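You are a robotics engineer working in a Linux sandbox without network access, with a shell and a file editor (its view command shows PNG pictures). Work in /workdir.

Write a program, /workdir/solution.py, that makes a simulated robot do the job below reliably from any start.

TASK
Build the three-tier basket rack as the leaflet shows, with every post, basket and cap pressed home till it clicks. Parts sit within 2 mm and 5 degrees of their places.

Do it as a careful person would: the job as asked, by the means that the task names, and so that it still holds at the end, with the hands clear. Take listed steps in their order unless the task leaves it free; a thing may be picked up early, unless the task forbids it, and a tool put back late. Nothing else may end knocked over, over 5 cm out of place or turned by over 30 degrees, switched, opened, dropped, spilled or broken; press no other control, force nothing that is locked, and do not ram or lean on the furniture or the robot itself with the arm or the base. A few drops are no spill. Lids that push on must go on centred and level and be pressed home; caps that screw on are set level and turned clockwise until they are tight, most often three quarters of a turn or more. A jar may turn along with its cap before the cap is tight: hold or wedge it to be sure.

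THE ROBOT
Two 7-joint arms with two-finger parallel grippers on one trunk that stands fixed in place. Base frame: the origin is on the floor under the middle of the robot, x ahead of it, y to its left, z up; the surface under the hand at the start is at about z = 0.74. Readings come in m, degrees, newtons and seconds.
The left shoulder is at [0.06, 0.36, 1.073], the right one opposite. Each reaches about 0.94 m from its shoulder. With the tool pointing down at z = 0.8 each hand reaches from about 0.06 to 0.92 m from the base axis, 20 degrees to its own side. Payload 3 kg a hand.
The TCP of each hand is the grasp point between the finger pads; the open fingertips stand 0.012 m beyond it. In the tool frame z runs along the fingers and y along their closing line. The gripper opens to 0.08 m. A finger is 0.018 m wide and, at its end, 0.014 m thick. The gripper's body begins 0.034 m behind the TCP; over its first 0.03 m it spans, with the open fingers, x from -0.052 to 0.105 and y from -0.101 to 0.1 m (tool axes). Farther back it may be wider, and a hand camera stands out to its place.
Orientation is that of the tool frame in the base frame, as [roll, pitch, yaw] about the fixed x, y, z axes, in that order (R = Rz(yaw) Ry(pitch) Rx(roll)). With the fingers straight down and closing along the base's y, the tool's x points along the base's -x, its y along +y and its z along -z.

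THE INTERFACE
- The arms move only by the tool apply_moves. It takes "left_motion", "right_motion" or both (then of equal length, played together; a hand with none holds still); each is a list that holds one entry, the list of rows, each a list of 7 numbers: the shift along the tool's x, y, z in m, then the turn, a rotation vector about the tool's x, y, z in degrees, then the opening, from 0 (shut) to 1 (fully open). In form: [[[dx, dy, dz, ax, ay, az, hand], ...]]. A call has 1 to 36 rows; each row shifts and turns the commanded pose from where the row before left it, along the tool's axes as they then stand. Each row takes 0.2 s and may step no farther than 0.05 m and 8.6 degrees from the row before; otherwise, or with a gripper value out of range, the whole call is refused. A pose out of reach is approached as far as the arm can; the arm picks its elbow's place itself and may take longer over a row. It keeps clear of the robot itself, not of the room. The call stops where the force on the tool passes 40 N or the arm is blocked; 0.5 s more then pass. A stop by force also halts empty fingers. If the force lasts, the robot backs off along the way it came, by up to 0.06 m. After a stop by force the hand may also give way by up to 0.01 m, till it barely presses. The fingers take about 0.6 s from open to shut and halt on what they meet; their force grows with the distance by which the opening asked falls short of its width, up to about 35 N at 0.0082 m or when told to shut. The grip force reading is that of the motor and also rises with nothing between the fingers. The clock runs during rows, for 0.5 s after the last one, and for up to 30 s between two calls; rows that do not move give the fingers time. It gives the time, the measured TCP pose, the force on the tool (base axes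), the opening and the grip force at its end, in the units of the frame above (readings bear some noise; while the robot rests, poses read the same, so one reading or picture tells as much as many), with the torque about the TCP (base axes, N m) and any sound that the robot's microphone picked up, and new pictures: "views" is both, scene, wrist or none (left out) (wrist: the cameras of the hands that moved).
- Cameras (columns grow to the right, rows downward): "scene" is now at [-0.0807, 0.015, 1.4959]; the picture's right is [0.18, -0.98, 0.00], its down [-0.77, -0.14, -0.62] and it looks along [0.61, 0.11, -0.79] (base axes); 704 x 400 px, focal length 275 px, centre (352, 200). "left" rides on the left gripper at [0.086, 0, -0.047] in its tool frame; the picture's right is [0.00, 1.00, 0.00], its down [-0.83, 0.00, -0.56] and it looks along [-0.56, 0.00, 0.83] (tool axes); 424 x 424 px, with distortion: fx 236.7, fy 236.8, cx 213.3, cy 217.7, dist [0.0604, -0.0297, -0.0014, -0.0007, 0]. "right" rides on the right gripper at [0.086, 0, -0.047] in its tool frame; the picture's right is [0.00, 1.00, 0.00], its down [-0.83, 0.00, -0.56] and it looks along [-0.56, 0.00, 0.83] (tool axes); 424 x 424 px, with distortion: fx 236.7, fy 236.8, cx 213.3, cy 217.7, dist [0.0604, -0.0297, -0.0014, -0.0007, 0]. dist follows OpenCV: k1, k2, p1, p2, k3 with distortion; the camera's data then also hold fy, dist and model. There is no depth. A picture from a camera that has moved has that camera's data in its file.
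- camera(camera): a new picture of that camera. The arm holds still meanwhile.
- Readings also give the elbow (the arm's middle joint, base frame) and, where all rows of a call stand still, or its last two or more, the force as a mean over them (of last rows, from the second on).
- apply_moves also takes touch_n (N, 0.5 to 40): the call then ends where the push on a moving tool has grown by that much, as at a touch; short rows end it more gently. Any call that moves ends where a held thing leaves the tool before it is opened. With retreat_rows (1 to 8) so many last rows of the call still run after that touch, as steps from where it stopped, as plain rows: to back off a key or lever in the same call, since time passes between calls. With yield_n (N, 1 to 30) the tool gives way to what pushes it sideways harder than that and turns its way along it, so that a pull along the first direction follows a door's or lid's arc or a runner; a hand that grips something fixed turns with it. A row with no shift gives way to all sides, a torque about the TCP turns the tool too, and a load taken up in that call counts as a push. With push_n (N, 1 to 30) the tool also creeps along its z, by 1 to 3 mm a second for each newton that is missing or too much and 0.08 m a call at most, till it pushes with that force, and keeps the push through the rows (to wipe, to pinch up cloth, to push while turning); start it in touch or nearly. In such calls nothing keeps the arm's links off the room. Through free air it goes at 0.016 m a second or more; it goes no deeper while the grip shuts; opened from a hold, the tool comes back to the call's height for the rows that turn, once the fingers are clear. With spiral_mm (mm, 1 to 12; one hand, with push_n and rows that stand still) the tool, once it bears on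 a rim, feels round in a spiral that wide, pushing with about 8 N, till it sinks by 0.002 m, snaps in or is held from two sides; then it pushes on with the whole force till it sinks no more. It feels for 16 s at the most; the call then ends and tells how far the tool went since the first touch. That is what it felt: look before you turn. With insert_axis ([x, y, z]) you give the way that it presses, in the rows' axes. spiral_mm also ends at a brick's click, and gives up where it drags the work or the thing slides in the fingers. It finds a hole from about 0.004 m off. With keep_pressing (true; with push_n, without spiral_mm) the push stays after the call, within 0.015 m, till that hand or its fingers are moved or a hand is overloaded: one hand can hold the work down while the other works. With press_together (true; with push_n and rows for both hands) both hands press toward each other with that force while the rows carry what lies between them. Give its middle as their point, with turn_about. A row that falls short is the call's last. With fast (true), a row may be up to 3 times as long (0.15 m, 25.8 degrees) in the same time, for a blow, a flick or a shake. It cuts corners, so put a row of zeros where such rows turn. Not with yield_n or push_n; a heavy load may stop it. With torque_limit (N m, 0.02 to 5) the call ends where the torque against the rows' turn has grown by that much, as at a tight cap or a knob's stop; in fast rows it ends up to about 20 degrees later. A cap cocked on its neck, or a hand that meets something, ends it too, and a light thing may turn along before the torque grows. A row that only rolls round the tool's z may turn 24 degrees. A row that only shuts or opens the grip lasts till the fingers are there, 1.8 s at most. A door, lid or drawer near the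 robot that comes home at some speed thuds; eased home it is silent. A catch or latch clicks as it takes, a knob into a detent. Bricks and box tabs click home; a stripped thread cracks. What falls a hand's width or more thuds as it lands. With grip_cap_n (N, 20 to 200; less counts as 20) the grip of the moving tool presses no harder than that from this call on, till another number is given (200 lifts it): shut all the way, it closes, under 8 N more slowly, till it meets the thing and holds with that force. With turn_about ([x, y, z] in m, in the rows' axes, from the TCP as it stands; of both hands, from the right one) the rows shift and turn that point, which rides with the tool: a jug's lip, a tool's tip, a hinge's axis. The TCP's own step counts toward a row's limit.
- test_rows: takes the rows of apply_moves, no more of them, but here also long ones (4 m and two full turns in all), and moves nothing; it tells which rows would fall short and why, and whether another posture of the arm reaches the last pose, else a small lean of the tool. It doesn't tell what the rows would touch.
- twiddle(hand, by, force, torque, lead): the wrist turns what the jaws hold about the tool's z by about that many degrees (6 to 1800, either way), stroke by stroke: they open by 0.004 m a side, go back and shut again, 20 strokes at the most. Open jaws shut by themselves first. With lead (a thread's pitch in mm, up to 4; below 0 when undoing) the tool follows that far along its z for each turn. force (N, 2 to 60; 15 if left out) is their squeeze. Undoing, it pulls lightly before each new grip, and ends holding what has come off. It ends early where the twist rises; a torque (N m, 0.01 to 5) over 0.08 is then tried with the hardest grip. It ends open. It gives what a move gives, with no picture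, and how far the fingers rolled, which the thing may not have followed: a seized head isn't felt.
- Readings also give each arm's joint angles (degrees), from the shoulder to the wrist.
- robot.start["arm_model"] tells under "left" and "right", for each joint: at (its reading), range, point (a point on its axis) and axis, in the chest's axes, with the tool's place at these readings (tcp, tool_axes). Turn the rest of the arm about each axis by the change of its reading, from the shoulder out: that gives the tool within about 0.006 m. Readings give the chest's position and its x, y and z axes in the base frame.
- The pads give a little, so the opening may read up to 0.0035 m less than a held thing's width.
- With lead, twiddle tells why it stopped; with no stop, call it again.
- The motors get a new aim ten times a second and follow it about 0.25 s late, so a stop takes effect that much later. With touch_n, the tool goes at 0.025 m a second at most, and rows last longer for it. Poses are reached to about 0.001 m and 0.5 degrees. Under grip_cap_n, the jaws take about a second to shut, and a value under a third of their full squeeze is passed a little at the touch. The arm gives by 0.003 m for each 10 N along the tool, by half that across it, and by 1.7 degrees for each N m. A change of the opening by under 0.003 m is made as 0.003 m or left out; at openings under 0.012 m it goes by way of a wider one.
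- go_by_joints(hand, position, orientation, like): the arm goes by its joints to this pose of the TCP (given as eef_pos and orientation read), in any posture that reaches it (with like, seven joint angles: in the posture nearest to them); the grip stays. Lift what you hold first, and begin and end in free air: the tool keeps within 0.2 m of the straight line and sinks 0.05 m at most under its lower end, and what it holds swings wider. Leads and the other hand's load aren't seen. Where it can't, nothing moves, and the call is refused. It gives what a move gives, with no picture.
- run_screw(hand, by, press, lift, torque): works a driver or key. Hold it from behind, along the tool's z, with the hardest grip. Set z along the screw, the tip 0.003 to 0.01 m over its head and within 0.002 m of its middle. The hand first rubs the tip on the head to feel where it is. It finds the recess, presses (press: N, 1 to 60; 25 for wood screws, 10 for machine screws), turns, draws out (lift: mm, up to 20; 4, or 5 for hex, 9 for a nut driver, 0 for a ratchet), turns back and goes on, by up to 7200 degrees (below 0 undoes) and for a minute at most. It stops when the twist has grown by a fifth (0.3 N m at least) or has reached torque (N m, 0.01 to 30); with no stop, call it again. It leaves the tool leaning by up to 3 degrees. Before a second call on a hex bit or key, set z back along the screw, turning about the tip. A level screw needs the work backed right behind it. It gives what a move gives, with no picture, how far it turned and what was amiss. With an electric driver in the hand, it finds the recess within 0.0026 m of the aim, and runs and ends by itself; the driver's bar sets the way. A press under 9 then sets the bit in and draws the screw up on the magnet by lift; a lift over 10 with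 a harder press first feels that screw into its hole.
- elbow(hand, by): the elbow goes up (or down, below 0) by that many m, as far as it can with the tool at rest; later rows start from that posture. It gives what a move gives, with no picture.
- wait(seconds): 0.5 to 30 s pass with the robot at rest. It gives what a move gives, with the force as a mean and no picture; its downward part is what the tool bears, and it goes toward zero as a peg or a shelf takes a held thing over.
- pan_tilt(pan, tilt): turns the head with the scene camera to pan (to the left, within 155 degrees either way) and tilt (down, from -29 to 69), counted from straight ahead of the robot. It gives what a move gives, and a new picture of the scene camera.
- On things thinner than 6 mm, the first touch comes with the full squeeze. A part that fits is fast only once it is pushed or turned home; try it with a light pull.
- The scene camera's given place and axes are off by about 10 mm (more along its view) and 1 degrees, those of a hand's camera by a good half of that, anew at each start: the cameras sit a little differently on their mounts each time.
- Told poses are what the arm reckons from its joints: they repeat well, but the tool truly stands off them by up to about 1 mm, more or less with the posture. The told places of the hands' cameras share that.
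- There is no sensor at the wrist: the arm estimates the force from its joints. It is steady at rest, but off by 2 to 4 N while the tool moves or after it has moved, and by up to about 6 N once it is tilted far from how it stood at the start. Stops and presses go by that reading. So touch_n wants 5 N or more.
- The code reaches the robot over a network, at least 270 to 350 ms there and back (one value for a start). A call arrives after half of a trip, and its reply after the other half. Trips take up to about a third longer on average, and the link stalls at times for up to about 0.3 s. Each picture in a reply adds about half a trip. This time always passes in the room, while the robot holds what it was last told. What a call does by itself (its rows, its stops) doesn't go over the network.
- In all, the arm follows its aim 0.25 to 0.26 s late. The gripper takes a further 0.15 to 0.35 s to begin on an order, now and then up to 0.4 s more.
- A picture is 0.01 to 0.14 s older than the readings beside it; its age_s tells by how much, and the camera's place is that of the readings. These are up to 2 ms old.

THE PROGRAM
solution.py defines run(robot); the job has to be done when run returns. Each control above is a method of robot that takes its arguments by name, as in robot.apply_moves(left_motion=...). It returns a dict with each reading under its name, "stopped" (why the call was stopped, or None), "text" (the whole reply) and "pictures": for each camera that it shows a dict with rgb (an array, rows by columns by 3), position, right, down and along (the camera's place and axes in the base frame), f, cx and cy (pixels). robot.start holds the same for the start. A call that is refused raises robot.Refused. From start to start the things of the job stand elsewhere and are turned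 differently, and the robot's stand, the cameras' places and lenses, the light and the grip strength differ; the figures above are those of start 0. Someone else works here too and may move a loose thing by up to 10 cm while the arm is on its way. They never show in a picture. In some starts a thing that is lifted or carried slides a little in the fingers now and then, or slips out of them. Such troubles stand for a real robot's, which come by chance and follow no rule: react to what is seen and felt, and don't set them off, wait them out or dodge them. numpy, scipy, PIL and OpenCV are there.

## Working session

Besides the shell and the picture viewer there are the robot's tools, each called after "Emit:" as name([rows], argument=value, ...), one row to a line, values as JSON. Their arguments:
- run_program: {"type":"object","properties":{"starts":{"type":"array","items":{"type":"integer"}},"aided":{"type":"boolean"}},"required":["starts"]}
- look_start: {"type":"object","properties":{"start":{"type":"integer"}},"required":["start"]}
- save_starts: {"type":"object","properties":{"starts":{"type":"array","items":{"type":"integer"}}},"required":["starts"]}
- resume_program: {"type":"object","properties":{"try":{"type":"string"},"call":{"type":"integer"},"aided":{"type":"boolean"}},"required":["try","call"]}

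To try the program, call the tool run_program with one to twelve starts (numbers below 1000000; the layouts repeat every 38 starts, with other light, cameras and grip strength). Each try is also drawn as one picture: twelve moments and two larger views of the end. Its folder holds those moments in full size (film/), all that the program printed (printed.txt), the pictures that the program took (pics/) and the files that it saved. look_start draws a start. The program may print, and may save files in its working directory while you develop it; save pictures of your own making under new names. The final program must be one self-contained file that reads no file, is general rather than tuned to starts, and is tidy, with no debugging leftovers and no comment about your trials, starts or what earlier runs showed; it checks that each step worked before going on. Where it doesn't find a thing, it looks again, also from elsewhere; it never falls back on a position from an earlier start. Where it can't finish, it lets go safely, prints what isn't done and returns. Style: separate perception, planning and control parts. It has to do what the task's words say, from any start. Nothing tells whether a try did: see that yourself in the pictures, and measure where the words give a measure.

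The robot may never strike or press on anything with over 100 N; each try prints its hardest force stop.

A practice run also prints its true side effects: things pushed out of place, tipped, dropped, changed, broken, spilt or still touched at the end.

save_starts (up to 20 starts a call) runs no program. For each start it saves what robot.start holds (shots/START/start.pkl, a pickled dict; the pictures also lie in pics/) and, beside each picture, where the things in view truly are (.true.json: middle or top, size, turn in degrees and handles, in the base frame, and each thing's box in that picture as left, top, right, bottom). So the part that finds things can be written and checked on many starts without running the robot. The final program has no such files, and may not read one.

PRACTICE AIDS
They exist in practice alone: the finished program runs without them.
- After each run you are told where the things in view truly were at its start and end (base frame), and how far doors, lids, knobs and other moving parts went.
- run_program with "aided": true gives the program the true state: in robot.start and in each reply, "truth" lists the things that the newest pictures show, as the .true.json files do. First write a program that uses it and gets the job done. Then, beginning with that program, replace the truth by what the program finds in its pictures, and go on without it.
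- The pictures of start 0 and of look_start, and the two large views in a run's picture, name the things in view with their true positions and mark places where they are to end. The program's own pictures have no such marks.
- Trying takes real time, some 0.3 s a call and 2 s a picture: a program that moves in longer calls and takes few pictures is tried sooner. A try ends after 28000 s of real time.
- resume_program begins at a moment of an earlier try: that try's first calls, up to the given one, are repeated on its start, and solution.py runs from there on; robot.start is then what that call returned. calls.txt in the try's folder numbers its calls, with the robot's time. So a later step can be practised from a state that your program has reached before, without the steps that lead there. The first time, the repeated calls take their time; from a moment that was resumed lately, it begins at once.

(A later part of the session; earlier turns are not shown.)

View /workdir/runs/051_start384/film.png

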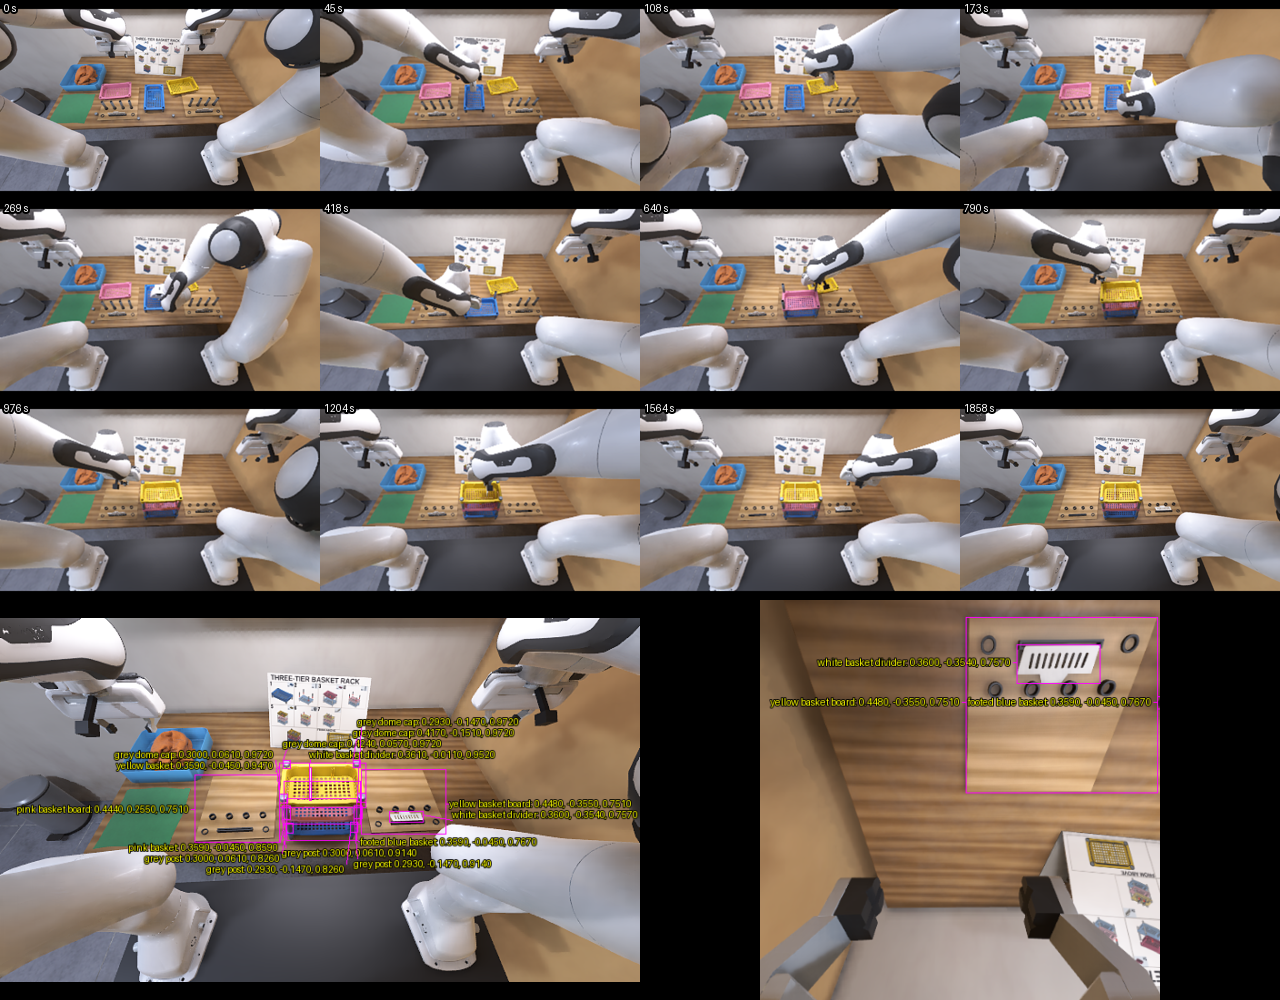

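```bash
cd /workdir/dev; cat src/40_job.py
```

```text
# ======================================================================================
# Control: the job
# ======================================================================================

TOUCH = 6                       # newtons
RIM_DOUBT = 0.0018              # a tip this near to the height of a socket's rim rests on it
MOST_STEPS, MOST_TROUBLES = 160, 12             # the latter without a part being fitted
MOST_TROUBLES = 8  #DBG


class Builder:
    """Does the leaflet's steps in turn, and picks up from where things are after a trouble."""

    def __init__(self, robot):
        self.world = World()
        self.arms = {name: Arm(robot, name) for name in SIDES}
        self.first_views = [View(robot.start['pictures'][name], arm) for name, arm in self.arms.items()
                            if name in robot.start['pictures']]
        self.calibrated = set()
        self.surveys = 0
        self.surveyed = False

    def build(self):
        troubles = collections.Counter()
        for _ in range(MOST_STEPS):
            left_to_do = len(self.world.left_to_do())
            if not left_to_do or troubles[left_to_do] >= MOST_TROUBLES:
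                break
            try:
                self.next_step()
            except Trouble as trouble:
                print(f'Trying again: {trouble}.')
                log('TROUBLE', trouble)  #DBG
                troubles[left_to_do] += 1
                if isinstance(trouble, Missing) or troubles[left_to_do] % 2 == 0:
                    self.surveyed = False
                self.get_clear()

    def next_step(self):
        dump('state', [], world=plain(self.world), surveyed=self.surveyed, arms={n: (a.mount, plain(a.load), a.held_gap, a.aim, a.opening) for n, a in self.arms.items()})  #DBG
        arm = next((arm for arm in self.arms.values() if arm.load), None)
        if arm and self.surveyed and ready_to_fit(self.world, arm.load):
            self.fit(arm)
        elif arm and self.surveyed and arm.load.kind == 'divider' == self.world.next_kind():
            self.hand_over(arm)
        elif arm:
            self.put_aside(arm)
        elif not self.surveyed:
            self.take_stock()
        elif self.world.unpressed:
            self.press_basket()
        else:
            self.fetch(self.world.next_kind())

    # ---- Getting about ------------------------------------------------------------------

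    def travel(self, arm, goal, pivot=(0, 0, 0)):
        for other in self.arms.values():
            if other is not arm:
                self.park(other)
        self.go(arm, goal, pivot)

    @contextlib.contextmanager
    def trying(self, tool):
        """Notes a tool pose as one that has failed, if there is a trouble on the way to it."""
        try:
            yield
        except Trouble:
            self.world.failed.append(tool)
            raise

    def go(self, arm, goal, pivot=(0, 0, 0)):
        arm.move(*plan_route(self.world, arm.name, arm.aim, goal, arm.opening, arm.load, pivot), pivot=pivot)

    def park(self, arm):
        place = parking_pose(self.world, arm.name)
        if difference(arm.aim, place)[0] > 0.02:
            self.go(arm, place)
        arm.untwist()

    def get_clear(self):
        """Raises the hands off whatever they were at."""
        for arm in self.arms.values():
            with contextlib.suppress(Trouble):
                height = min(0.08, self.world.table + 0.36 - arm.aim[2, 3])
                if height > 0.01:
                    arm.move(within_reach(arm.name, shifted(arm.aim, height * UP)), step=0.02)
                if arm.twist() > 100:
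                    self.park(arm)

    def view_from(self, arm, pose, opening=0.06):
        if not arm.load:
            arm.opening = opening
        with self.trying(pose):
            self.travel(arm, nearest_free_pose(self.world, arm.name, pose, arm.opening, arm.load))
        return arm.look()

    # ---- Looking ------------------------------------------------------------------------

    def take_stock(self):
        """Finds the parts that are still to be fitted, looking closer as long as one is missing."""
        world = self.world
        self.survey()
        self.identify_spots()
        for place in hiding_places(world):
            views = self.inspect(place) if world.missing() else None
            if views:
                world.spots = find_spots(views, world)
                dump('nook', views, world=plain(world))  #DBG
                self.identify_spots()
        world.forget_surplus()
        log('stock', {k: len(world.parts(k)) for k in POINTS})  #DBG
        self.surveyed = True

    def identify_spots(self):
        """Looks closely at each spot while parts are missing, and at puzzling ones again from other sides."""
        world = self.world
        for spot in 2 * world.spots:
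            views = self.inspect(spot) if world.missing() and not world.known_at(spot + 0.01 * UP) else None
            part = views and sight_spot(world, views, spot)
            if views: dump('spot', views, world=plain(world), spot=spot, result=plain(part)); log('   spot', spot.round(3), part and (part.kind, fmt(part.pose)))  #DBG
            if part:
                world.loose.append(part)
                world.spots = [other for other in world.spots if other is not spot]
            elif views:
                world.failed += [view.tool for view in views]
        world.spots = []

    def find_again(self, point):
        """Sees how a part has come to rest that was left at this point."""
        self.world.spots = [self.world.on_ground(point)]
        self.identify_spots()

    def inspect(self, spot):
        """Two views of a spot from close by, or None if the hands cannot get near."""
        plan = plan_inspection(self.world, spot)
        views = plan and [self.view_from(self.arms[plan[0]], pose) for pose in plan[1]]
        if views:
            refine_baskets(self.world, views, spot)
        return views

    def survey(self):
        """Looks over the whole table from above; at first, also calibrates the cameras."""
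        world, views, self.first_views = self.world, self.first_views, []
        self.surveys += 1
        if not world.boards:
            views += [self.view_from(arm, opening_view(world, arm.name, self.surveys), FULL_GAP)
                      for arm in self.arms.values()]
        area = work_area(world, views)
        if area is None:
            raise Missing('the baskets were not found')
        for arm in self.arms.values():
            views += [self.view_from(arm, pose, FULL_GAP) for pose in survey_views(world, arm.name, area, self.surveys)]
            if arm.name not in self.calibrated:
                self.calibrate(arm, rough_basket(views, 'blue', world.table))
        for view in views:
            view.update()
        read_table(views, world)
        log('survey', {k: len(world.parts(k)) for k in POINTS}, 'table', round(world.table, 4), 'edge', world.front_edge)  #DBG
        dump('survey', views, world=plain(world))  #DBG
        if not world.boards:
            raise Missing('the boards with the parts were not found')

    def calibrate(self, arm, guess):
        """Finds how the hand camera really sits, from views of the blue basket's floor."""
        if guess is None:
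            raise Missing('the blue basket was not found')
        sightings = []
        for pose in calibration_views(arm.name, guess):
            arm.opening = FULL_GAP
            arm.move(pose) if sightings else self.travel(arm, pose)
            sighting = search_basket(arm.look(), 'blue', guess)
            if sighting:
                sightings.append(sighting)
                guess = level_frame((*sighting.pose[:2, 3], guess[2, 3]), yaw_of(sighting.pose))
        if len(sightings) < 4:
            raise Missing('the blue basket was not seen well enough')
        mount, pose, miss = solve_mount(sightings, self.world.table + FOOT_HEIGHT, 0.003 if self.calibrated else 0.01)
        log('calibrated', arm.name, len(sightings), round(miss, 2), mount.round(4), fmt(pose))  #DBG
        if miss > 1.5:
            raise Missing('the blue basket moved while it was looked at')
        share = 0.5 if self.calibrated else 1.0
        self.world.table += share * (pose[2, 3] - FOOT_HEIGHT - self.world.table)
        arm.mount = mount
        self.calibrated.add(arm.name)

    def locate(self, part, view):
        """Renews a loose part's pose from a view close to it. One that is found there time and again is believed."""
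        pose = sight_loose(part, view)
        dump('locate', [view], part=plain(part), result=pose)  #DBG
        log('   locate', part.kind, fmt(part.pose), '->', pose is not None and fmt(pose))  #DBG
        if pose is None and self.world.times_doubted(part) < 2:
            self.world.doubted.append(Part(part.kind, part.pose))
            raise Missing(f'the {name_of(part.kind)} is not where it was')
        part.pose, part.inspected = part.pose if pose is None else pose, True
        if self.world.in_rack(part):
            self.world.put(part)

    def locate_rack(self, view, as_seen=False):
        """Renews the rack's pose. False if it has moved, or the hand had to go and look for it."""
        world, arm = self.world, view.arm
        before, pose = world.rack, sight_rack(world, view)
        dump('rack', [view], before=before, tiers=self.world.tiers, result=pose)  #DBG
        seen_at_once = pose is not None
        for overview in rack_overviews(world, arm.aim):
            if pose is None:
                log('   rack not seen')  #DBG
                view = self.view_from(arm, overview)
                pose = sight_rack(world, view.past(arm.load))
        if pose is None:
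            raise Trouble('the rack was not seen')
        world.rack = pose if as_seen else at_known_height(view, pose, world.floor_height())
        log('   rack', fmt(pose))  #DBG
        distance, angle = difference(before, world.rack)
        return seen_at_once and distance < 0.015 and angle < 8

    def locate_load(self, arm, view):
        """Renews the held part's pose in the hand, if the picture shows it."""
        pose = sight_load(view, arm.load)
        dump('load', [view], part=plain(arm.load), result=pose)  #DBG
        if pose is None: log('   load not seen')  #DBG
        if pose is not None:
            arm.load.pose = pose

    # ---- Picking up and putting down ----------------------------------------------------

    def fetch(self, kind):
        """Gets the next part into a hand, or first one that is in the way."""
        world = self.world
        if kind == 'blue':
            world.site = world.rack = plan_rack_place(world)
            log('site', fmt(world.rack))  #DBG
        self.shift_basket(plan_rack_return(world))
        part = choose_part(world, kind)
        if part is None:
            world.doubted.clear()
            raise Missing(f'no {name_of(kind)} was found')
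        lies_flat = part.kind == 'divider' and tilt_of(part.pose) > 50
        if lies_flat and self.drag(part, plan_drag(world, part)):
            return
        for _ in range(2):
            if not self.shift_basket(plan_room(world, part)):
                break
        if (lies_flat or part.kind in SPIGOTS) and self.drag(part, plan_drag(world, part)):
            return
        arm, purpose = self.pick_up(part, plan_grasp)
        if purpose == 'hand over':
            arm = self.hand_over(arm)
        if purpose == 'set down' or (purpose, part.kind) == ('hand over', 'cap'):
            self.put_aside(arm)

    def shift_basket(self, plan):
        """Moves a loose basket or the whole rack over the table, if that is the plan. True if so."""
        if plan:
            basket, shift = plan
            log('shift', basket.kind, shift)  #DBG
            arm, _ = self.pick_up(basket, lambda world, part: plan_shift(world, part, [shift]))
            arm.move(shifted(arm.aim, shift), step=0.02)
            arm.push_down(SHIFT_HEIGHT + 0.012, TOUCH, step=0.002)
            self.world.put(arm.release())
            arm.move(arm.aim @ frame((0, 0, -0.06)), step=0.02)
        return bool(plan)

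    def drag(self, part, plan):
        """Slides a part along under the shut fingers, if that is the plan. True if so."""
        if plan:
            name, tool, shift = plan
            log('drag', part.kind, fmt(part.pose), name, shift)  #DBG
            arm = self.arms[name]
            self.world.failed.append(tool)
            self.locate(part, self.view_from(arm, shifted(tool, HOVER * UP), 0.0))
            arm.move(shifted(tool, 0.012 * UP))
            arm.push_down(0.028, TOUCH, step=0.002)
            arm.wipe(shift, 8 if part.kind == 'divider' else TOUCH)
            log('   wiped', fmt(arm.pose), arm.force)  #DBG
            arm.rise(0.05)
            self.world.take(part)
            self.find_again(part.middle + shift)
        return bool(plan)

    def pick_up(self, part, planner):
        """Takes a part by the planner's grasp. Returns the arm, and what its hold is good for."""
        world = self.world
        log('pick', part.kind, fmt(part.pose))  #DBG
        if part.kind == 'divider' and not part.inspected:
            name, pose = facing_view(part)
            self.locate(part, self.view_from(self.arms[name], pose))
        for attempt in range(4):
            planned = planner(world, part)
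            if planned is None:
                world.doubted.append(part)
                raise Missing(f'the {name_of(part.kind)} cannot be grasped')
            arm = self.arms[planned.arm]
            log('   grasp', planned.arm, planned.purpose, round(planned.cost, 2), tool_angles(planned.tool).round(), round(reach_margin(planned.arm, planned.tool), 3))  #DBG
            with self.trying(planned.tool):
                self.locate(part, self.view_from(arm, planned.tool @ frame((0, 0, -HOVER)), planned.opening))
                grasp = follow_grasp(world, part, planned)
                if grasp and self.reach_for(arm, part, grasp, seen_twice=attempt > 0):
                    break
        else:
            raise Missing(f'the {name_of(part.kind)} does not stay in place')
        if not arm.grip(part, grasp.width):
            world.failed.append(grasp.tool)
            arm.set_opening(grasp.opening)
            raise Missing(f'the fingers missed the {name_of(part.kind)}')
        world.take(part)
        arm.load.pose = between_the_pads(arm.load)
        arm.move(*plan_lift(world, arm.name, arm.aim, arm.load), step=0.01)
        return arm, grasp.purpose

    def reach_for(self, arm, part, grasp, seen_twice):
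        """Puts the open fingers round a part. False, with the hand drawn back, if that failed."""
        before, just_short = part.pose, grasp.tool @ frame((0, 0, -0.036))
        arm.move(just_short)
        for _ in range(3 if arm.awkward() else 1):      # a fast swing of the elbow feels like a touch, too
            arm.feel(grasp.tool @ frame(grasp.overshoot * UP), 8, step=0.004)
            if difference(arm.pose, grasp.tool)[0] > 0.0015: log('   touched at', fmt(inverse(grasp.tool) @ arm.pose), arm.joints)  #DBG
            arrived = difference(arm.pose, grasp.tool)[0] < 0.004 + grasp.overshoot
            if arrived:
                break
        if not arrived:
            self.world.failed.append(grasp.tool)
        elif part.kind in COLOURS:
            try:
                self.locate(part, arm.look())
                arrived = is_near(before, part.pose, 0.006, 4)
            except Missing:
                arrived = seen_twice
        if not arrived:
            arm.move(just_short)
        return arrived

    def hand_over(self, giver):
        """Turns a part round by passing it to the other hand."""
        taker = next(arm for arm in self.arms.values() if arm is not giver)
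        kind = giver.load.kind
        log('hand over')  #DBG
        offer, take = plan_hand_over(self.world, giver.name, taker.name, giver.load)
        self.travel(giver, offer)
        self.locate_load(giver, giver.look())
        offer, take = plan_hand_over(self.world, giver.name, taker.name, giver.load)
        giver.move(offer)
        taker.opening = opening = WIDTHS[kind] + 0.023
        self.go(taker, within_reach(taker.name, take @ frame((0, 0, -0.12))))
        taker.move(take @ frame((0, 0, -0.035)))
        taker.feel(take, 8, step=0.004)
        held = taker.grip(Part(kind, giver.pose @ giver.load.pose), WIDTHS[kind])
        if held:
            taker.load.pose, taker.taken_at = between_the_pads(taker.load), None
            giver.release()
        else:
            taker.set_opening(opening)
        for arm in (giver, taker) if held else (taker,):
            arm.move(within_reach(arm.name, arm.aim @ frame((0, 0, -0.12)), arm.aim))
        if not held:
            raise Trouble(f'the other hand missed the {name_of(kind)}')
        return taker

    def put_aside(self, arm):
        """Stands a held post or cap on a clear spot. Other parts go back where they were, if this hand took them."""
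        tool = None
        if arm.load.kind in SPIGOTS or arm.taken_at is None:
            self.locate_load(arm, arm.look())
            tool = plan_setting_down(self.world, arm.name, arm.load)
        if tool is None and arm.taken_at is None:
            raise Trouble(f'there is no room to put the {name_of(arm.load.kind)} down')
        if tool is None:
            tool = arm.taken_at
            self.world.failed.append(tool)
        log('put aside', arm.name, fmt(tool @ arm.load.pose), tool_angles(tool).round())  #DBG
        with self.trying(tool):
            part = self.set_down(arm, tool)
        may_topple = part.kind == 'cap' and tilt_of(part.pose) > 4
        if may_topple or (part.kind == 'divider' and tool is not arm.taken_at):
            self.find_again(part.middle)
        else:
            self.world.put(part)

    def set_down(self, arm, tool):
        """Lowers the load till it stands, allowing for a slide in the fingers, and lets go."""
        self.travel(arm, shifted(tool, 0.022 * UP))
        arm.push_down(0.028, TOUCH, step=0.002)
        log('   down at', fmt(inverse(tool) @ arm.pose))  #DBG
        if arm.pose[2, 3] > tool[2, 3] + 0.016 and tool is not arm.taken_at:
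            raise Missing(f'something lies where the {name_of(arm.load.kind)} was to stand')
        part = arm.release()
        part.pose = shifted(part.pose, (tool[2, 3] - arm.pose[2, 3]) * UP)
        arm.move(arm.aim @ frame((0, 0, -0.04)), step=0.02)
        return part

    # ---- Fitting ------------------------------------------------------------------------

    def fit(self, arm):
        kind = arm.load.kind
        log('fit', kind, arm.name)  #DBG
        if kind == 'blue':
            self.lay_base(arm)
        elif kind in COLOURS:
            self.stack_basket(arm)
        elif kind == 'divider':
            self.slot_divider(arm)
        else:
            self.plug_in(arm)

    def lay_base(self, arm):
        world = self.world
        self.locate_load(arm, arm.look())
        basket = self.set_down(arm, basket_placing(arm.name, arm.load.pose, world.rack)[0])
        world.add_tier(basket)
        arm.rise(0.04)
        self.locate_rack(arm.look())

    def hover_over(self, arm, place, height):
        """Brings the held part over its place, and measures both in one picture."""
        for _ in range(3):
            cost, home = plan_fitting(self.world, arm.name, arm.load.kind, arm.load.pose, place)
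            if not np.isfinite(cost):
                break
            view = self.view_from(arm, shifted(home, height * UP))
            self.locate_load(arm, view)
            if not ready_to_fit(self.world, arm.load):
                raise Trouble(f'the {name_of(arm.load.kind)} does not hang upright in the fingers')
            if self.locate_rack(view.past(arm.load)):
                return refit(self.world, arm.load, place, home)
        raise Trouble(f'the place of the {name_of(arm.load.kind)} is out of reach')

    def plug_in(self, arm):
        """Puts the held post or cap into a socket and presses it home."""
        world, kind = self.world, arm.load.kind
        cost, socket = best_place(world, arm.name, kind, arm.load.pose)
        if not np.isfinite(cost):
            return self.put_aside(arm)
        misses = []
        for _ in range(4):
            home = self.hover_over(arm, socket, 0.04 if kind == 'post' else 0.085)
            over_rim = self.feel_for_socket(arm, home, misses)
            if -0.013 < over_rim < -RIM_DOUBT and arm.press_till_click(0.02, (20, 30)):
                arm.release()
                world.filled.append(socket)
                return arm.rise(0.04)
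            if over_rim > -0.005:
                arm.load.pose = shifted(arm.load.pose, over_rim * UP)       # it hangs deeper than was thought
            arm.rise(0.02)
        self.put_aside(arm)
        raise Trouble(f'the {kind} does not go into its socket')

    def feel_for_socket(self, arm, home, misses):
        """Tries spot after spot while the tip meets the rim. Gives its last height over the rim.

        The tool poses at which it met the rim are added to `misses`.
        """
        def tip_from_home(tool):
            return ((tool - home) @ arm.load.pose)[:3, 3]

        rim = ON_THE_RIM[arm.load.kind]
        arm.lower(shifted(home, (rim + 0.014) * UP))
        for start in (0.006, *[0.003] * 6):
            offset = likeliest_offset([tip_from_home(tool)[:2] for tool in misses])
            arm.approach(shifted(home, offset + (rim + start) * UP))
            arm.feel(at_height(arm.aim, home[2, 3] - 0.004), TOUCH, step=0.002)
            log('   poke', fmt(inverse(home @ arm.load.pose) @ arm.pose @ arm.load.pose), arm.force)  #DBG
            over_rim = tip_from_home(arm.pose)[2] - rim
            if abs(over_rim) > RIM_DOUBT:
                break
            misses.append(arm.pose)
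        return over_rim

    def stack_basket(self, arm):
        """Sets the held basket onto the four posts."""
        for _ in range(4):
            home = self.hover_with_basket(arm)
            if self.feel_for_posts(arm, home):
                self.world.add_tier(arm.release())
                self.world.unpressed = True
                return arm.move(arm.aim @ frame((0, 0, -0.05)), step=0.02)
            arm.move(at_height(arm.aim, home[2, 3] + PEEK_HEIGHT))
        raise Trouble(f'the {name_of(arm.load.kind)} does not go onto the posts')

    def hover_with_basket(self, arm):
        """Measures the held basket and the one below in one picture; gives the tool's pose at home."""
        world = self.world
        for _ in range(3):
            home, _ = basket_placing(arm.name, arm.load.pose, world.next_tier())
            view = self.view_from(arm, peeking_pose(home, arm.load))
            log('   peek', round(transform(arm.aim, arm.load.middle)[0] - world.front_edge, 3), round(reach_margin(arm.name, peeking_pose(home, arm.load)), 3), round(clearance(arm.name, arm.aim, .02, world.scenery, arm.load), 3), (transform(arm.aim, arm.load.middle) - world.rack[:3, 3]).round(3))  #DBG
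            self.locate_load(arm, view)
            log('   held', fmt(arm.load.pose))  #DBG
            if self.locate_rack(view.past(arm.load), as_seen=True):
                home, _ = basket_placing(arm.name, arm.load.pose, world.next_tier())
                if reach_margin(arm.name, shifted(home, PEEK_HEIGHT * UP)) < -0.008:
                    raise Missing('the rack has moved out of reach')
                arm.move(shifted(home, PEEK_HEIGHT * UP))
                return home
        raise Trouble('the rack does not stay in place')

    def feel_for_posts(self, arm, home):
        """Lowers the held basket, and rubs it round if it sits on the posts. True once they are in."""
        arm.lower(shifted(home, 0.0225 * UP))
        arm.approach(shifted(home, 0.0145 * UP))
        for radius, turn in ((0, 0), (0.0018, 0), (0.0028, 0), (0.0018, 1.2), (0.003, 2)):
            if radius:
                arm.wiggle(radius, turn, (-0.001, -0.001))
            arm.feel(at_height(arm.aim, home[2, 3] - 0.004), TOUCH, step=0.002)
            log('   poke', fmt(inverse(home @ arm.load.pose) @ arm.pose @ arm.load.pose), arm.force)  #DBG
            if arm.pose[2, 3] < home[2, 3] + 0.0065:
                return True
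        arm.wiggle(0.0015, 1, (0.002, 0.02))
        return False

    def press_basket(self):
        """Presses the top basket home in the middle of its floor, with shut fingers."""
        world = self.world
        nearest_first = sorted(SIDES, key=lambda name: abs(self.arms[name].aim[1, 3]))
        for _ in range(3):
            name, tool = plan_pressing(world, nearest_first)
            if self.locate_rack(self.view_from(self.arms[name], shifted(tool, 0.11 * UP), 0.0)):
                break
        arm, tool = self.arms[name], plan_pressing(world, [name])[1]
        self.travel(arm, shifted(tool, 0.11 * UP))
        arm.move(shifted(tool, 0.016 * UP))
        clicked = arm.press_till_click(0.045, (24, 32))
        arm.rise(0.1, step=0.04)
        world.unpressed = False
        if not clicked:
            world.give_up_tier()
            raise Trouble(f'the {name_of(COLOURS[world.tiers])} did not click')

    def slot_divider(self, arm):
        """Slides the held divider down its slots, trying it a little to either end if it sticks."""
        world = self.world
        cost, slot = best_place(world, arm.name, 'divider', arm.load.pose)
        if not np.isfinite(cost):
            return self.put_aside(arm)
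        for along in (0, 0.002, -0.002, 0, 0.004, -0.004):
            home = self.hover_over(arm, slot, 0.075) @ frame((along, 0, 0))
            arm.approach(shifted(home, 0.046 * UP))
            if not arm.feel(at_height(arm.aim, home[2, 3] + 0.031), TOUCH, step=0.002):
                arm.rock_down(home[2, 3] + 0.009, TOUCH)
                arm.feel(at_height(arm.aim, home[2, 3] - 0.004), TOUCH)
            log('   poke', fmt(inverse(home @ arm.load.pose) @ arm.pose @ arm.load.pose), arm.force)  #DBG
            if arm.pose[2, 3] < home[2, 3] + 0.014 and self.between_ribs(arm, slot) and self.seat_divider(arm, slot):
                world.slotted.append(slot)
                return arm.rise(0.06)
            arm.rise(0.006, step=0.002)
            arm.wait(5)                                 # a divider that is wedged works itself loose
            arm.move(at_height(arm.aim, home[2, 3] + 0.06), step=0.004)
        raise Trouble('the divider does not go into its slots')

    def between_ribs(self, arm, slot):
        """Whether a picture shows both ends of the held divider in their slots."""
        view = arm.look()
        self.locate_load(arm, view)
        rack = sight_rack(self.world, view.past(arm.load), CLOSE_FAITH)
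        if rack is not None:
            self.world.rack = at_known_height(view, rack, self.world.floor_height())
        log('   in slot', fmt(inverse(self.world.seat('divider', slot)) @ arm.pose @ arm.load.pose))  #DBG
        return off_slot(self.world, slot, arm.pose @ arm.load.pose) < 0.0022

    def seat_divider(self, arm, slot):
        """Lets go of the divider and presses on its tab. Takes it again if the tab stands too high."""
        seat = self.world.seat('divider', slot)
        tool = at_height(arm.aim, seat[2, 3] + DIVIDER_GRIP)
        divider = arm.release()
        arm.move(shifted(tool, 0.042 * UP), step=0.02)
        arm.set_opening(0.0)
        arm.move(arm.aim @ frame((0, 0.006, 0)))
        arm.push_down(0.026, 10)
        excess = arm.pose[2, 3] - FINGERTIP - DIVIDER_HEIGHT - seat[2, 3]
        log('   tab', round(excess * 1e3, 1))  #DBG
        if abs(excess) < 0.002:
            return True
        if excess < 0:
            arm.rise(0.06)
            raise Missing('the divider is not in its slots')
        arm.rise(0.01)
        arm.set_opening(0.022)
        arm.move(at_height(tool, arm.aim[2, 3]))
        arm.feel(shifted(tool, excess * UP), 8, step=0.004)
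        if not arm.grip(Part('divider', at_height(divider.pose, seat[2, 3] + excess)), WIDTHS['divider']):
            arm.set_opening(0.022)
            raise Missing('the fingers missed the divider')
        return False

    def finish(self):
        """Lets go of anything that is still held, and takes the hands away."""
        for arm in self.arms.values():
            with contextlib.suppress(Trouble):
                if arm.load:
                    self.put_aside(arm)
            with contextlib.suppress(Trouble):
                if arm.load:
                    arm.push_down(arm.aim[2, 3] - self.world.table - FINGERTIP, TOUCH, step=0.005)
                    arm.release()
                    arm.rise(0.1)
            with contextlib.suppress(Trouble):
                self.park(arm)


def run(robot):
    builder = Builder(robot)
    global BUILDER; BUILDER = builder  #DBG
    try:
        builder.build()
    except robot.Refused as refusal:
        print(f'The robot refused a call: {refusal}')
    builder.finish()
    left_to_do = builder.world.left_to_do()
    print('Not done: ' + ', '.join(left_to_do) + '.' if left_to_do else 'The rack is built.')
```

```bash
cd /workdir/dev; cat src/30_arm.py; cat src/00_head.py
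```

```text
# ======================================================================================
# Control: one arm
# ======================================================================================

class Trouble(Exception):
    """A step did not work out as planned."""


class Missing(Trouble):
    """A thing is not where it was thought to be, so the table has to be looked at again."""


class Arm:
    """Turns target poses into rows, and keeps track of the pose that was last commanded."""

    MAX_ROWS = 36

    def __init__(self, robot, name):
        self.robot, self.name, self.side = robot, name, SIDES[name]
        self.mount = np.zeros(6)                        # how the hand camera sits off its told place
        self.gains = None                               # and its white balance
        self.load = None                                # the held part, posed in the tool frame
        self.held_gap = 0.0
        self.taken_at = None                            # the tool's pose when it picked that part up
        self.clicks = 0
        self.read(robot.start)
        self.aim = self.pose.copy()
        self.opening = min(self.gap, FULL_GAP)

    def read(self, reply):
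        self.pose = frame(reply[self.name + '_eef_pos'])
        angles = reply[self.name + '_orientation']
        self.pose[:3, :3] = Rotation.from_euler('xyz', angles, degrees=True).as_matrix()
        self.gap = reply[self.name + '_finger_gap']
        self.joints, self.elbow = reply[self.name + '_joint angles'], reply[self.name + '_elbow']
        self.stopped = reply['stopped']
        self.clicks += 'snap' in str(reply.get('heard'))
        global CLOCK; CLOCK = reply['clock']  #DBG
        self.force = reply[self.name + '_ft_force']  #DBG
        if reply.get('heard'): log('   heard', reply['heard'])  #DBG
        if self.stopped and 'as much as was asked' not in self.stopped: log('   STOP', self.stopped, fmt(self.pose), self.gap)  #DBG
        extra = [l for l in reply['text'].split('\n') if l and not l.startswith(('clock', 'left', 'right', 'chest', 'head', 'stopped', 'heard', 'truth'))]  #DBG
        if extra and reply['clock'] > 0: log('   TEXT', str(extra)[:300])  #DBG

    def look(self):
        return View(self.robot.camera(camera=self.name)['pictures'][self.name], self)

    def rows(self, poses):
        moves = [inverse(before) @ after for before, after in zip([self.aim, *poses], poses)]
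        return np.array([[*move[:3, 3], *Rotation.from_matrix(move[:3, :3]).as_rotvec(degrees=True),
                          self.opening / FULL_GAP] for move in moves])

    def would_fall_short(self, poses):
        verdict = self.robot.test_rows(**{self.name + '_motion': [self.rows(poses).tolist()]})
        if 'would fall short' in verdict['text']: log('   SHORT', verdict['text'][:200], fmt(poses[0]))  #DBG
        return 'would fall short' in verdict['text']

    def send(self, poses, **options):
        """Plays one row for each pose. False if the robot stopped it."""
        for part in np.array_split(self.rows(poses), -(-len(poses) // self.MAX_ROWS)):
            self.read(self.robot.apply_moves(**{self.name + '_motion': [part.tolist()]}, **options))
            if self.stopped:
                break
        self.aim = (self.pose if self.stopped else poses[-1]).copy()
        if self.load and self.gap < self.held_gap - min(0.008, 0.6 * self.held_gap):
            kind, self.load = self.load.kind, None
            raise Missing(f'the {name_of(kind)} slipped out of the fingers')
        return not self.stopped

    def move(self, *goals, step=0.042, pivot=(0, 0, 0)):
        """Goes through the goals in free air; a long way is gone in stages, with an eye on the elbow."""
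        poses = [pose for start, goal in zip([self.aim, *goals], goals)
                 for pose in tool_path(self.name, start, goal, step, pivot=pivot)]
        far = len(poses) > 8 or difference(self.aim, poses[-1])[0] > 0.075
        while poses:
            stages = -(-len(poses) // (3 if self.awkward() else 11)) if far else 1
            count = -(-len(poses) // stages)
            count = 1 if far and self.would_fall_short(poses[:count]) else count
            stage, poses = poses[:count], poses[count:]
            arrived = self.send(stage + stage[-1:])
            if far:
                self.raise_elbow()
            if not arrived:
                raise Missing(f'the {self.name} arm met something on its way')
            distance, angle = difference(self.aim, self.pose)
            if distance > 0.002 or angle > 1: log('   off', len(poses), round(distance * 1e3, 1), round(angle, 1), fmt(self.aim), self.joints)  #DBG
            if distance > 0.001 or angle > 0.6:
                self.aim = self.pose.copy()
                poses = poses and tool_path(self.name, self.aim, poses[0], step, pivot=pivot) + poses[1:]
            if distance > (0.025 if poses else 0.008) or angle > (12 if poses else 4):
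                raise Trouble(f'the {self.name} arm fell short of its goal')

    def twist(self):
        """How far the upper arm is turned about itself."""
        return abs(self.joints[2])

    def awkward(self):
        """Whether the arm is in a posture from which the elbow may swing out fast."""
        return self.twist() > 45 or elbow_swing(self.name, self.pose, self.elbow) > 0.055

    def raise_elbow(self):
        """Brings back an elbow that has swung aside, where it could meet the wall."""
        for _ in range(3):
            swing = elbow_swing(self.name, self.pose, self.elbow)
            if -0.12 < swing < 0.05 or stretch(self.name, self.pose) < 0.26:
                return
            self.read(self.robot.elbow(hand=self.name, by=0.2))
            log('   elbow', self.name, round(swing, 2), '->', round(elbow_swing(self.name, self.pose, self.elbow), 2), np.round(self.joints[:3]))  #DBG
            if abs(elbow_swing(self.name, self.pose, self.elbow) - swing) < 0.01:
                return

    def untwist(self):
        """Takes up the easy posture again if the upper arm has turned over."""
        if self.twist() > 70:
            log('   untwist', self.name, self.joints)  #DBG
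            angles = Rotation.from_matrix(self.aim[:3, :3]).as_euler('xyz', degrees=True)
            with contextlib.suppress(self.robot.Refused):
                self.read(self.robot.go_by_joints(hand=self.name, position=self.aim[:3, 3].tolist(),
                                                  orientation=angles.tolist(), like=easy_joints(self.name, self.aim)))
            self.aim = self.pose.copy()

    def approach(self, goal):
        """Comes down onto the goal, making up on the way for what the arm trails its aim by."""
        self.move(shifted(goal, 0.008 * UP), step=0.02)
        self.aim = self.pose.copy()
        self.move(goal, step=0.004)

    def feel(self, goal, force, step=0.0015):
        """Goes straight to the goal until the push has grown by the force. True at such a touch."""
        start = self.aim
        if self.send(tool_path(self.name, start, goal, step), touch_n=force):
            return False
        way = unit(goal[:3, 3] - start[:3, 3])
        self.aim = shifted(start, way * (way @ (self.pose[:3, 3] - start[:3, 3])))
        return True

    def lower(self, goal):
        """Takes the load down to the goal, through what ought to be free air."""
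        if self.feel(goal, 10, step=0.004):
            raise Missing(f'something is in the way of the {name_of(self.load.kind)}')

    def push_down(self, depth, force, step=0.0015):
        return self.feel(shifted(self.aim, -depth * UP), force, step)

    def press_till_click(self, depth, forces):
        """Pushes down with one force after the other. True once a click was heard."""
        clicks = self.clicks
        for force in forces:
            if self.clicks == clicks:
                self.push_down(depth, force, step=0.002)
                log('   press', force, fmt(self.pose), self.gap)  #DBG
        return self.clicks > clicks

    def wipe(self, shift, force):
        """Moves along what the fingers touch, pressing on it with the force."""
        self.send(tool_path(self.name, self.aim, shifted(self.aim, shift), 0.003), push_n=force)
        self.aim = self.pose.copy()

    def rise(self, height, step=0.02):
        self.move(shifted(self.aim, height * UP), step=step)

    def wiggle(self, radius, turn, heights):
        """Goes round a widening spiral, turning to and fro, between two heights over the present one.

        That lets a held basket drop onto its posts, or come free of them.
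        """
        centre, u = self.aim[:3, 3], np.linspace(0, 1, 31)
        radii, angles = radius * np.r_[np.minimum(1, 1.2 * u), 0], 6 * np.pi * np.r_[u, 0]
        shifts = np.column_stack([radii * np.cos(angles), radii * np.sin(angles), np.linspace(*heights, 32)])
        self.send([level_frame(centre + shift, yaw) @ frame(-centre) @ self.aim
                   for shift, yaw in zip(shifts, turn * np.sin(2 * angles / 3))])

    def rock_down(self, z, force):
        """Lowers a held plate to the height z, turning it to and fro so that it finds its way."""
        start, rows = self.aim, np.arange(max(6, int((self.aim[2, 3] - z) / 0.0005)))[::-1]
        poses = [at_height(start, z + 0.0005 * row) @ frame(rotvec=np.radians(2) * np.sin(row * np.pi / 3) * UP)
                 for row in rows]
        if not self.send(poses, touch_n=force):
            self.send([at_height(start, self.aim[2, 3])])

    def wait(self, seconds):
        self.read(self.robot.wait(seconds=seconds))

    def set_opening(self, opening):
        self.opening = opening
        self.send([self.aim] * 3)

    def grip(self, part, width):
        """Shuts the fingers on a part of this width. True if they hold it."""
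        self.set_opening(0.0)
        log('   grip', part.kind, self.gap, self.force)  #DBG
        if not max(width - 0.005, 0.0003) < self.gap < width + 0.002:
            return False
        self.load, self.held_gap = Part(part.kind, inverse(self.pose) @ part.pose), self.gap
        self.taken_at = self.pose.copy()
        return True

    def release(self):
        """Opens the fingers, and returns the part that they held."""
        part, self.load = Part(self.load.kind, self.pose @ self.load.pose), None
        self.set_opening(self.held_gap + 0.018)
        return part


"""Builds the three-tier basket rack in the order of its leaflet.

Blue basket, four posts, pink basket, four posts, yellow basket, four caps, two dividers.
The file has four parts: geometry, perception, planning and control. Lengths are in metres,
angles in degrees unless they are rotation vectors, and poses are 4 x 4 matrices.
"""
import collections
import contextlib
import copy
import functools
import itertools
from dataclasses import dataclass, field, replace

import cv2
import numpy as np
from scipy import ndimage
from scipy.optimize import least_squares, minimize
from scipy.spatial import cKDTree
from scipy.spatial.distance import cdist
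from scipy.spatial.transform import Rotation

# ======================================================================================
# Geometry: the parts, the hand, and poses
# ======================================================================================

UP = np.array([0.0, 0.0, 1.0])
TABLE_GUESS = 0.74
BOARD_HEIGHT = 0.009
LEAFLET_HEIGHT, TUB_HEIGHT = 0.3, 0.11

# A basket's frame lies in the middle of its perforated floor, with x along its length.
BASKET_HALF, FLOOR_HALF = np.array([0.116, 0.074]), np.array([0.096, 0.056])
HOLE_PITCH = np.array([0.013464, 0.0132])
HOLE_INDEX = np.array([(i, j) for i in np.arange(13) - 6 for j in np.arange(8) - 3.5
                       if not (i == 0 and abs(j) < 1)])
HOLES = np.column_stack([HOLE_INDEX * HOLE_PITCH, np.zeros(len(HOLE_INDEX))])
SOCKET_HEIGHT = 0.044
SOCKETS = np.array([(x * 0.1044, y * 0.0623, SOCKET_HEIGHT) for x in (1, -1) for y in (1, -1)])
RIM_HEIGHT, RIM_MIDDLE = 0.037, 0.0682
SLOT_OFFSET = 0.0337
WALL_SLOPE, WALL_MIDDLE = 12, (0.0675, 0.0304)          # of a long wall together with its skirt
FLOOR_HALF_THICKNESS = 0.0015
FOOT_HEIGHT = 0.010
TIER_PITCH = 0.088

# Posts and caps have their frame at the tip of the spigot, with z along their axis.
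# A profile is a list of (radius, height) rings.
POST_PROFILE = np.array([(0.007, 0.001), (0.007, 0.012), (0.0083, 0.012), (0.0083, 0.088)])
CAP_PROFILE = np.array([(0.0069, 0), (0.0069, 0.010), (0.0107, 0.010), (0.0101, 0.021),
                        (0.007, 0.023), (0.002, 0.024)])
POST_LENGTH, POST_RADIUS = 0.088, 0.0083
SPIGOTS = {'post': 0.012, 'cap': 0.010}
ON_THE_RIM = {'post': 0.0115, 'cap': 0.0106}            # height over home of a part that misses its socket

# A divider's frame lies in the middle of its lower edge, with x along that edge.
DIVIDER_HEIGHT, DIVIDER_SHOULDER = 0.050, 0.037

# A board's frame lies under the middle of its divider, with x pointing to the row of posts.
BOARD_LOW, BOARD_HIGH = np.array([-0.031, -0.134]), np.array([0.259, 0.134])
BOARD_POSTS = np.array([(0.058, y, 0) for y in (-0.09, -0.03, 0.03, 0.09)])
BOARD_RINGS = np.array([(0.003, y, 0) for y in (-0.105, 0.105)])

SHOULDERS = {'left': np.array([0.06, 0.36, 1.073]), 'right': np.array([0.06, -0.36, 1.073])}
SIDES = {'left': 1, 'right': -1}
FULL_GAP = 0.08
FINGERTIP = 0.012
CAMERA_PLACE = np.array([0.086, 0.0, -0.047])
FINGERS_DOWN = np.diag([-1.0, 1.0, -1.0])


CLOCK = 0  #DBG
import pickle; PICTURES = itertools.count()  #DBG
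def plain(x): return [plain(i) for i in x] if isinstance(x, list) else (type(x).__name__, {k: plain(v) for k, v in vars(x).items()}) if hasattr(x, '__dataclass_fields__') else x  #DBG
def dump(tag, views, **data): pickle.dump((CLOCK, tag, [(v.number, v.arm.name, v.arm.mount, v.tool, v.gap) for v in views if v], data), open('events.pkl', 'ab'))  #DBG


def log(*items):  #DBG
    open('log.txt', 'a').write(' '.join(['%5.0f' % CLOCK, *map(str, items)]) + '\n')  #DBG


def fmt(pose):  #DBG
    a = Rotation.from_matrix(pose[:3, :3]).as_euler('xyz', degrees=True)  #DBG
    return '(%.1f %.1f %.1f | %.1f %.1f %.1f)' % (*(pose[:3, 3] * 1e3), *a)  #DBG


def frame(position=(0, 0, 0), rotvec=(0, 0, 0)):
    pose = np.eye(4)
    pose[:3, :3] = Rotation.from_rotvec(rotvec).as_matrix()
    pose[:3, 3] = position
    return pose


def level_frame(position, yaw):
    return frame(position, np.radians(yaw) * UP)


def axis_frame(position, axis):
    """The frame at position whose z is the given axis."""
    hinge = np.cross(UP, axis)
    sine = np.linalg.norm(hinge)
    return frame(position, np.arctan2(sine, axis[2]) * (hinge / sine if sine > 1e-9 else np.eye(3)[0]))


def first(choice):
    """The sort key of choices that begin with their cost or score."""
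    return choice[0]


def transform(pose, points):
    return np.asarray(points, float) @ pose[:3, :3].T + pose[:3, 3]


def inverse(pose):
    return np.linalg.inv(pose)


def shifted(pose, shift):
    """The pose moved by a shift given in the base frame."""
    return frame(shift) @ pose


def at_height(pose, z):
    return shifted(pose, (z - pose[2, 3]) * UP)


def yaw_of(pose):
    return np.degrees(np.arctan2(pose[1, 0], pose[0, 0]))


def tilt_of(pose):
    return np.degrees(np.arccos(np.clip(pose[2, 2], -1, 1)))


def wrap(angle, period=360):
    return (angle + period / 2) % period - period / 2


def unit(vector):
    return np.asarray(vector, float) / np.linalg.norm(vector, axis=-1, keepdims=True)


def difference(pose, other):
    """Distance and angle between two poses."""
    turn = Rotation.from_matrix(pose[:3, :3].T @ other[:3, :3])
    return np.linalg.norm(pose[:3, 3] - other[:3, 3]), np.degrees(turn.magnitude())


def is_near(pose, other, distance, angle):
    return np.linalg.norm(pose[:3, 3] - other[:3, 3]) < distance and difference(pose, other)[1] < angle


def tool_pose(position, yaw=0.0, lean=0.0, roll=0.0):
    """Fingers down, turned by yaw; a positive lean raises the side of the hand camera."""
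    pose = level_frame(position, yaw)
    pose[:3, :3] = pose[:3, :3] @ FINGERS_DOWN
    return pose @ frame(rotvec=np.radians([roll, lean, 0]))


def tool_angles(pose):
    """The yaw, lean and roll that tool_pose takes to give this orientation."""
    _, _, z, w = Rotation.from_matrix(pose[:3, :3] @ FINGERS_DOWN).as_quat()
    yaw = wrap(np.degrees(2 * np.arctan2(z, w)))
    swing = Rotation.from_matrix(tool_pose((0, 0, 0), yaw)[:3, :3].T @ pose[:3, :3])
    roll, lean, _ = swing.as_rotvec(degrees=True)
    return np.array([yaw, lean, roll])
```

```bash
cd /workdir/dev; sed -n 1,80p data.py; grep -n "DIVIDER_GRIP\|DIVIDER_" src/*.py | grep -v "^src/40" | head -40; ls ../runs/051_start384/pics | wc -l; grep -n "^ *[0-9]* " ../runs/051_start384/calls.txt | awk '$0 ~ /11[234][0-9]\./' | cut -c1-200 | head -40
```

```text
import sys,pickle,json,glob,os,time
sys.path.insert(0,'/workdir/dev')
from sol import *
from PIL import Image
np.set_printoptions(precision=4,suppress=True,linewidth=170)
class FakeArm:
    def __init__(s,name): s.name=name; s.mount=np.zeros(6); s.side=SIDES[name]; s.load=None; s.gains=None
CT=frame((.086,0,-.047),Rotation.from_matrix(np.column_stack([[0,1,0],[-0.8261,0,-0.5635],[-0.5635,0,0.8261]])).as_rotvec())
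def picview(f,arm,gap=.08):
    d=json.load(open(f[:-4]+'.json')); d['rgb']=np.array(Image.open(f).convert('RGB'))
    told=frame(d['position'],Rotation.from_matrix(np.column_stack([d['right'],d['down'],d['along']])).as_rotvec())
    arm.pose=told@inverse(CT); arm.gap=gap; v=View(d,arm); v.file=f; return v
def truth(s): return json.load(open(f'/workdir/shots/{s%38}/pics/000_scene.true.json'))['things']
STARTS=[6,11,23,4,7,13,16,22,28,31,34]
def load(s,calibrated=True):
    arms={n:FakeArm(n) for n in SIDES}; out=[]
    if calibrated and os.path.exists(f'/tmp/mount{s}.pkl'):
        m=pickle.load(open(f'/tmp/mount{s}.pkl','rb'))
        for n in arms: arms[n].mount=m[n]
    d=glob.glob(f'/workdir/runs/01[78]_start{s}')[0]
    files=sorted(f for f in glob.glob(d+'/pics/*.png') if 'scene' not in f)
    if os.path.exists(d+'/views.pkl'): tags=[x[0] for x in pickle.load(open(d+'/views.pkl','rb'))]
    else: tags=[l.split()[2] for l in open(d+'/printed.txt') if l.startswith('SHOT')]
    for f,t in zip(files,['start']*2+tags):
        v=picview(f,arms['left' if 'left' in f else 'right']); v.tag=t; out.append(v)
    return arms,out
def true_basket(s,c):
    t=[t for t in truth(s) if t['name'].endswith(c+' basket')][0]
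    return level_frame((*t['centre'][:2],.751),t['yaw']),t['tilt']
def show(ims,path='/tmp/m1.png',cols=4):
    ims=[np.clip(i,0,255).astype(np.uint8) for i in ims]; ims=[np.dstack([i]*3) if i.ndim==2 else i for i in ims]
    h=max(i.shape[0] for i in ims); w=max(i.shape[1] for i in ims)
    ims=[np.pad(i,((0,h-i.shape[0]),(0,w-i.shape[1]),(0,0))) for i in ims]
    while len(ims)%cols: ims.append(np.zeros_like(ims[0]))
    Image.fromarray(np.vstack([np.hstack(ims[i:i+cols]) for i in range(0,len(ims),cols)])).save(path)
def unplain(x):
    if isinstance(x,list): return [unplain(i) for i in x]
    if isinstance(x,tuple) and len(x)==2 and isinstance(x[0],str) and x[0] in('World','Part'): return {'World':World,'Part':Part}[x[0]](**{k:unplain(v) for k,v in x[1].items() if k!='site'})
    return x
@functools.lru_cache(None)
def run_gains(run,name):
    if 'white_balance' not in globals(): return None
    for f in sorted(glob.glob(f'/workdir/runs/{run}/pics/*_{name}.png'),key=lambda f:int(os.path.basename(f).split('_')[0])):
        g=white_balance(np.array(Image.open(f).convert('RGB'),np.float32))
        if g is not None: return g
class Event:
    def __init__(s,run,files,clock,tag,views,data):
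        s.run,s.files,s.clock,s.tag,s.raw=run,files,clock,tag,views; s.__dict__.update({k:unplain(v) for k,v in data.items()})
    @property
    def views(s):
        out=[]
        for n,name,mount,tool,gap in s.raw:
            a=FakeArm(name); a.mount=mount; a.pose=tool; a.gap=gap; a.load=s.tag=='load' or None; f=s.files[n]; a.gains=run_gains(s.run,name)
            d=json.load(open(f[:-4]+'.json')); d['rgb']=np.array(Image.open(f).convert('RGB')); v=View(d,a); v.file=f; out.append(v)
        return out
def events(run,tag=None):
    d='/workdir/runs/'+run; files=sorted((f for f in glob.glob(d+'/pics/*.png') if 'scene' not in f),key=lambda f:(int(os.path.basename(f).split('_')[0]),f)); f=open(d+'/events.pkl','rb'); out=[]
    while True:
        try: e=pickle.load(f)
        except EOFError: return out
        if tag in(None,e[1]): out.append(Event(run,files,*e))
def overlay(v,kind,pose,scale=2,crop=None,colour=(255,0,0)):
    im=cv2.resize(np.clip(v.rgb,0,255).astype(np.uint8),None,fx=scale,fy=scale,interpolation=cv2.INTER_CUBIC)
    if pose is not None:
        pts=np.vstack([HOLES,SOCKETS]) if kind in COLOURS else outline(v,kind,pose)[0]
        for p in v.project(transform(pose,pts)) if len(pts) else []: cv2.circle(im,tuple(np.round((p+.5)*scale-.5).astype(int)),1 if kind in COLOURS or scale>2 else 0,colour,-1)
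        if crop:
            c=np.clip(np.round(v.project(transform(pose,MIDDLES.get(kind,np.zeros(3))))).astype(int),crop,424-crop); im=im[(c[1]-crop)*scale:(c[1]+crop)*scale,(c[0]-crop)*scale:(c[0]+crop)*scale]
    return im
def ring_overlay(im,v,rack,scale):
    for s in SOCKETS:
        for p in v.project(transform(rack,rings([(.0078,0)],24)+s)): cv2.circle(im,tuple(np.round((p+.5)*scale-.5).astype(int)),0 if scale<4 else 1,(0,255,0),-1)
    return im
def top_down(w,part=None,tools=(),extra=(),centre=None,half=.26,px=400,title=''):
    c=(part.middle if centre is None else np.asarray(centre))[:2]; im=np.full((px,px,3),235,np.uint8); k=px/2/half
    P=lambda p:(int(px/2-(p[1]-c[1])*k),int(px/2-(p[0]-c[0])*k))
    cv2.line(im,P((w.front_edge,-2)),P((w.front_edge,2)),(0,0,0),1)
    for b in w.boards: cv2.fillConvexPoly(im,cv2.convexHull(np.array([P(p) for p in transform(b,np.pad(box(BOARD_LOW,BOARD_HIGH),((0,0),(0,1))))])),(220,190,140))
    pts=w.obstacles([part]); 
    for p in pts[np.argsort(pts[:,2])]: h=np.clip((p[2]-w.table)/.16,0,1); cv2.circle(im,P(p),2,(int(120*(1-h)),int(200*(1-h)),int(120+135*h)),-1)
src/00_head.py:56:DIVIDER_HEIGHT, DIVIDER_SHOULDER = 0.050, 0.037
src/04_shapes.py:29:          'divider': [plate((0.0525, 0), (0.058, DIVIDER_SHOULDER)),
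src/04_shapes.py:30:                      plate((0.022, DIVIDER_SHOULDER), (0.016, DIVIDER_HEIGHT))]}
src/05_world.py:19:          'divider': np.vstack([block((-0.058, 0, 0), (0.058, 0, DIVIDER_SHOULDER)),
src/05_world.py:20:                                block((-0.02, 0, DIVIDER_HEIGHT - 0.006), (0.02, 0, DIVIDER_HEIGHT))]),
src/12_parts.py:195:    extent = POINTS[kind] if kind == 'post' else block((-0.058, -0.012, 0), (0.058, 0.012, DIVIDER_HEIGHT), 0.006)
src/13_survey.py:161:        score = self.layer(self.pale, self.table + BOARD_HEIGHT + DIVIDER_SHOULDER - 0.005)
src/20_reach.py:22:POST_GRIP, CAP_GRIP, STEM_GRIP, DIVIDER_GRIP, RIM_GRIP = 0.012, 0.0235, 0.004, 0.040, 0.0425
src/20_reach.py:26:                  (('post', POST_LENGTH - POST_GRIP), ('cap', CAP_GRIP), ('divider', DIVIDER_GRIP))}
src/22_plans.py:108:        tools = [pose @ tool_pose(DIVIDER_GRIP * UP, yaw) for yaw in (0, 180)]
src/22_plans.py:111:    face_up = part.pose @ frame(DIVIDER_SHOULDER / 2 * UP, (-np.sign(part.pose[2, 1]) * np.pi / 2, 0, 0))
src/22_plans.py:115:        opening = DIVIDER_SHOULDER + leeway
src/22_plans.py:120:            grasps.append(Grasp(shifted(tool, lift * UP), opening, DIVIDER_SHOULDER, 'hand over', cost,
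src/22_plans.py:643:        return shifted(pose, -transform(pose, DIVIDER_SHOULDER / 2 * UP) * [0, 1, 0])
436
748:748 1121.2 s apply_moves
749:749 1123.0 s apply_moves
750:750 1124.7 s apply_moves
751:751 1125.2 s test_rows
752:752 1126.8 s apply_moves
753:753 1127.2 s test_rows
754:754 1128.8 s apply_moves
755:755 1129.2 s test_rows
756:756 1130.8 s apply_moves
757:757 1133.0 s elbow
758:758 1133.3 s test_rows
759:759 1135.8 s apply_moves
760:760 1136.1 s camera
761:761 1137.8 s apply_moves
762:762 1139.5 s apply_moves
763:763 1142.0 s apply_moves
764:764 1143.8 s apply_moves
765:765 1149.7 s wait
```

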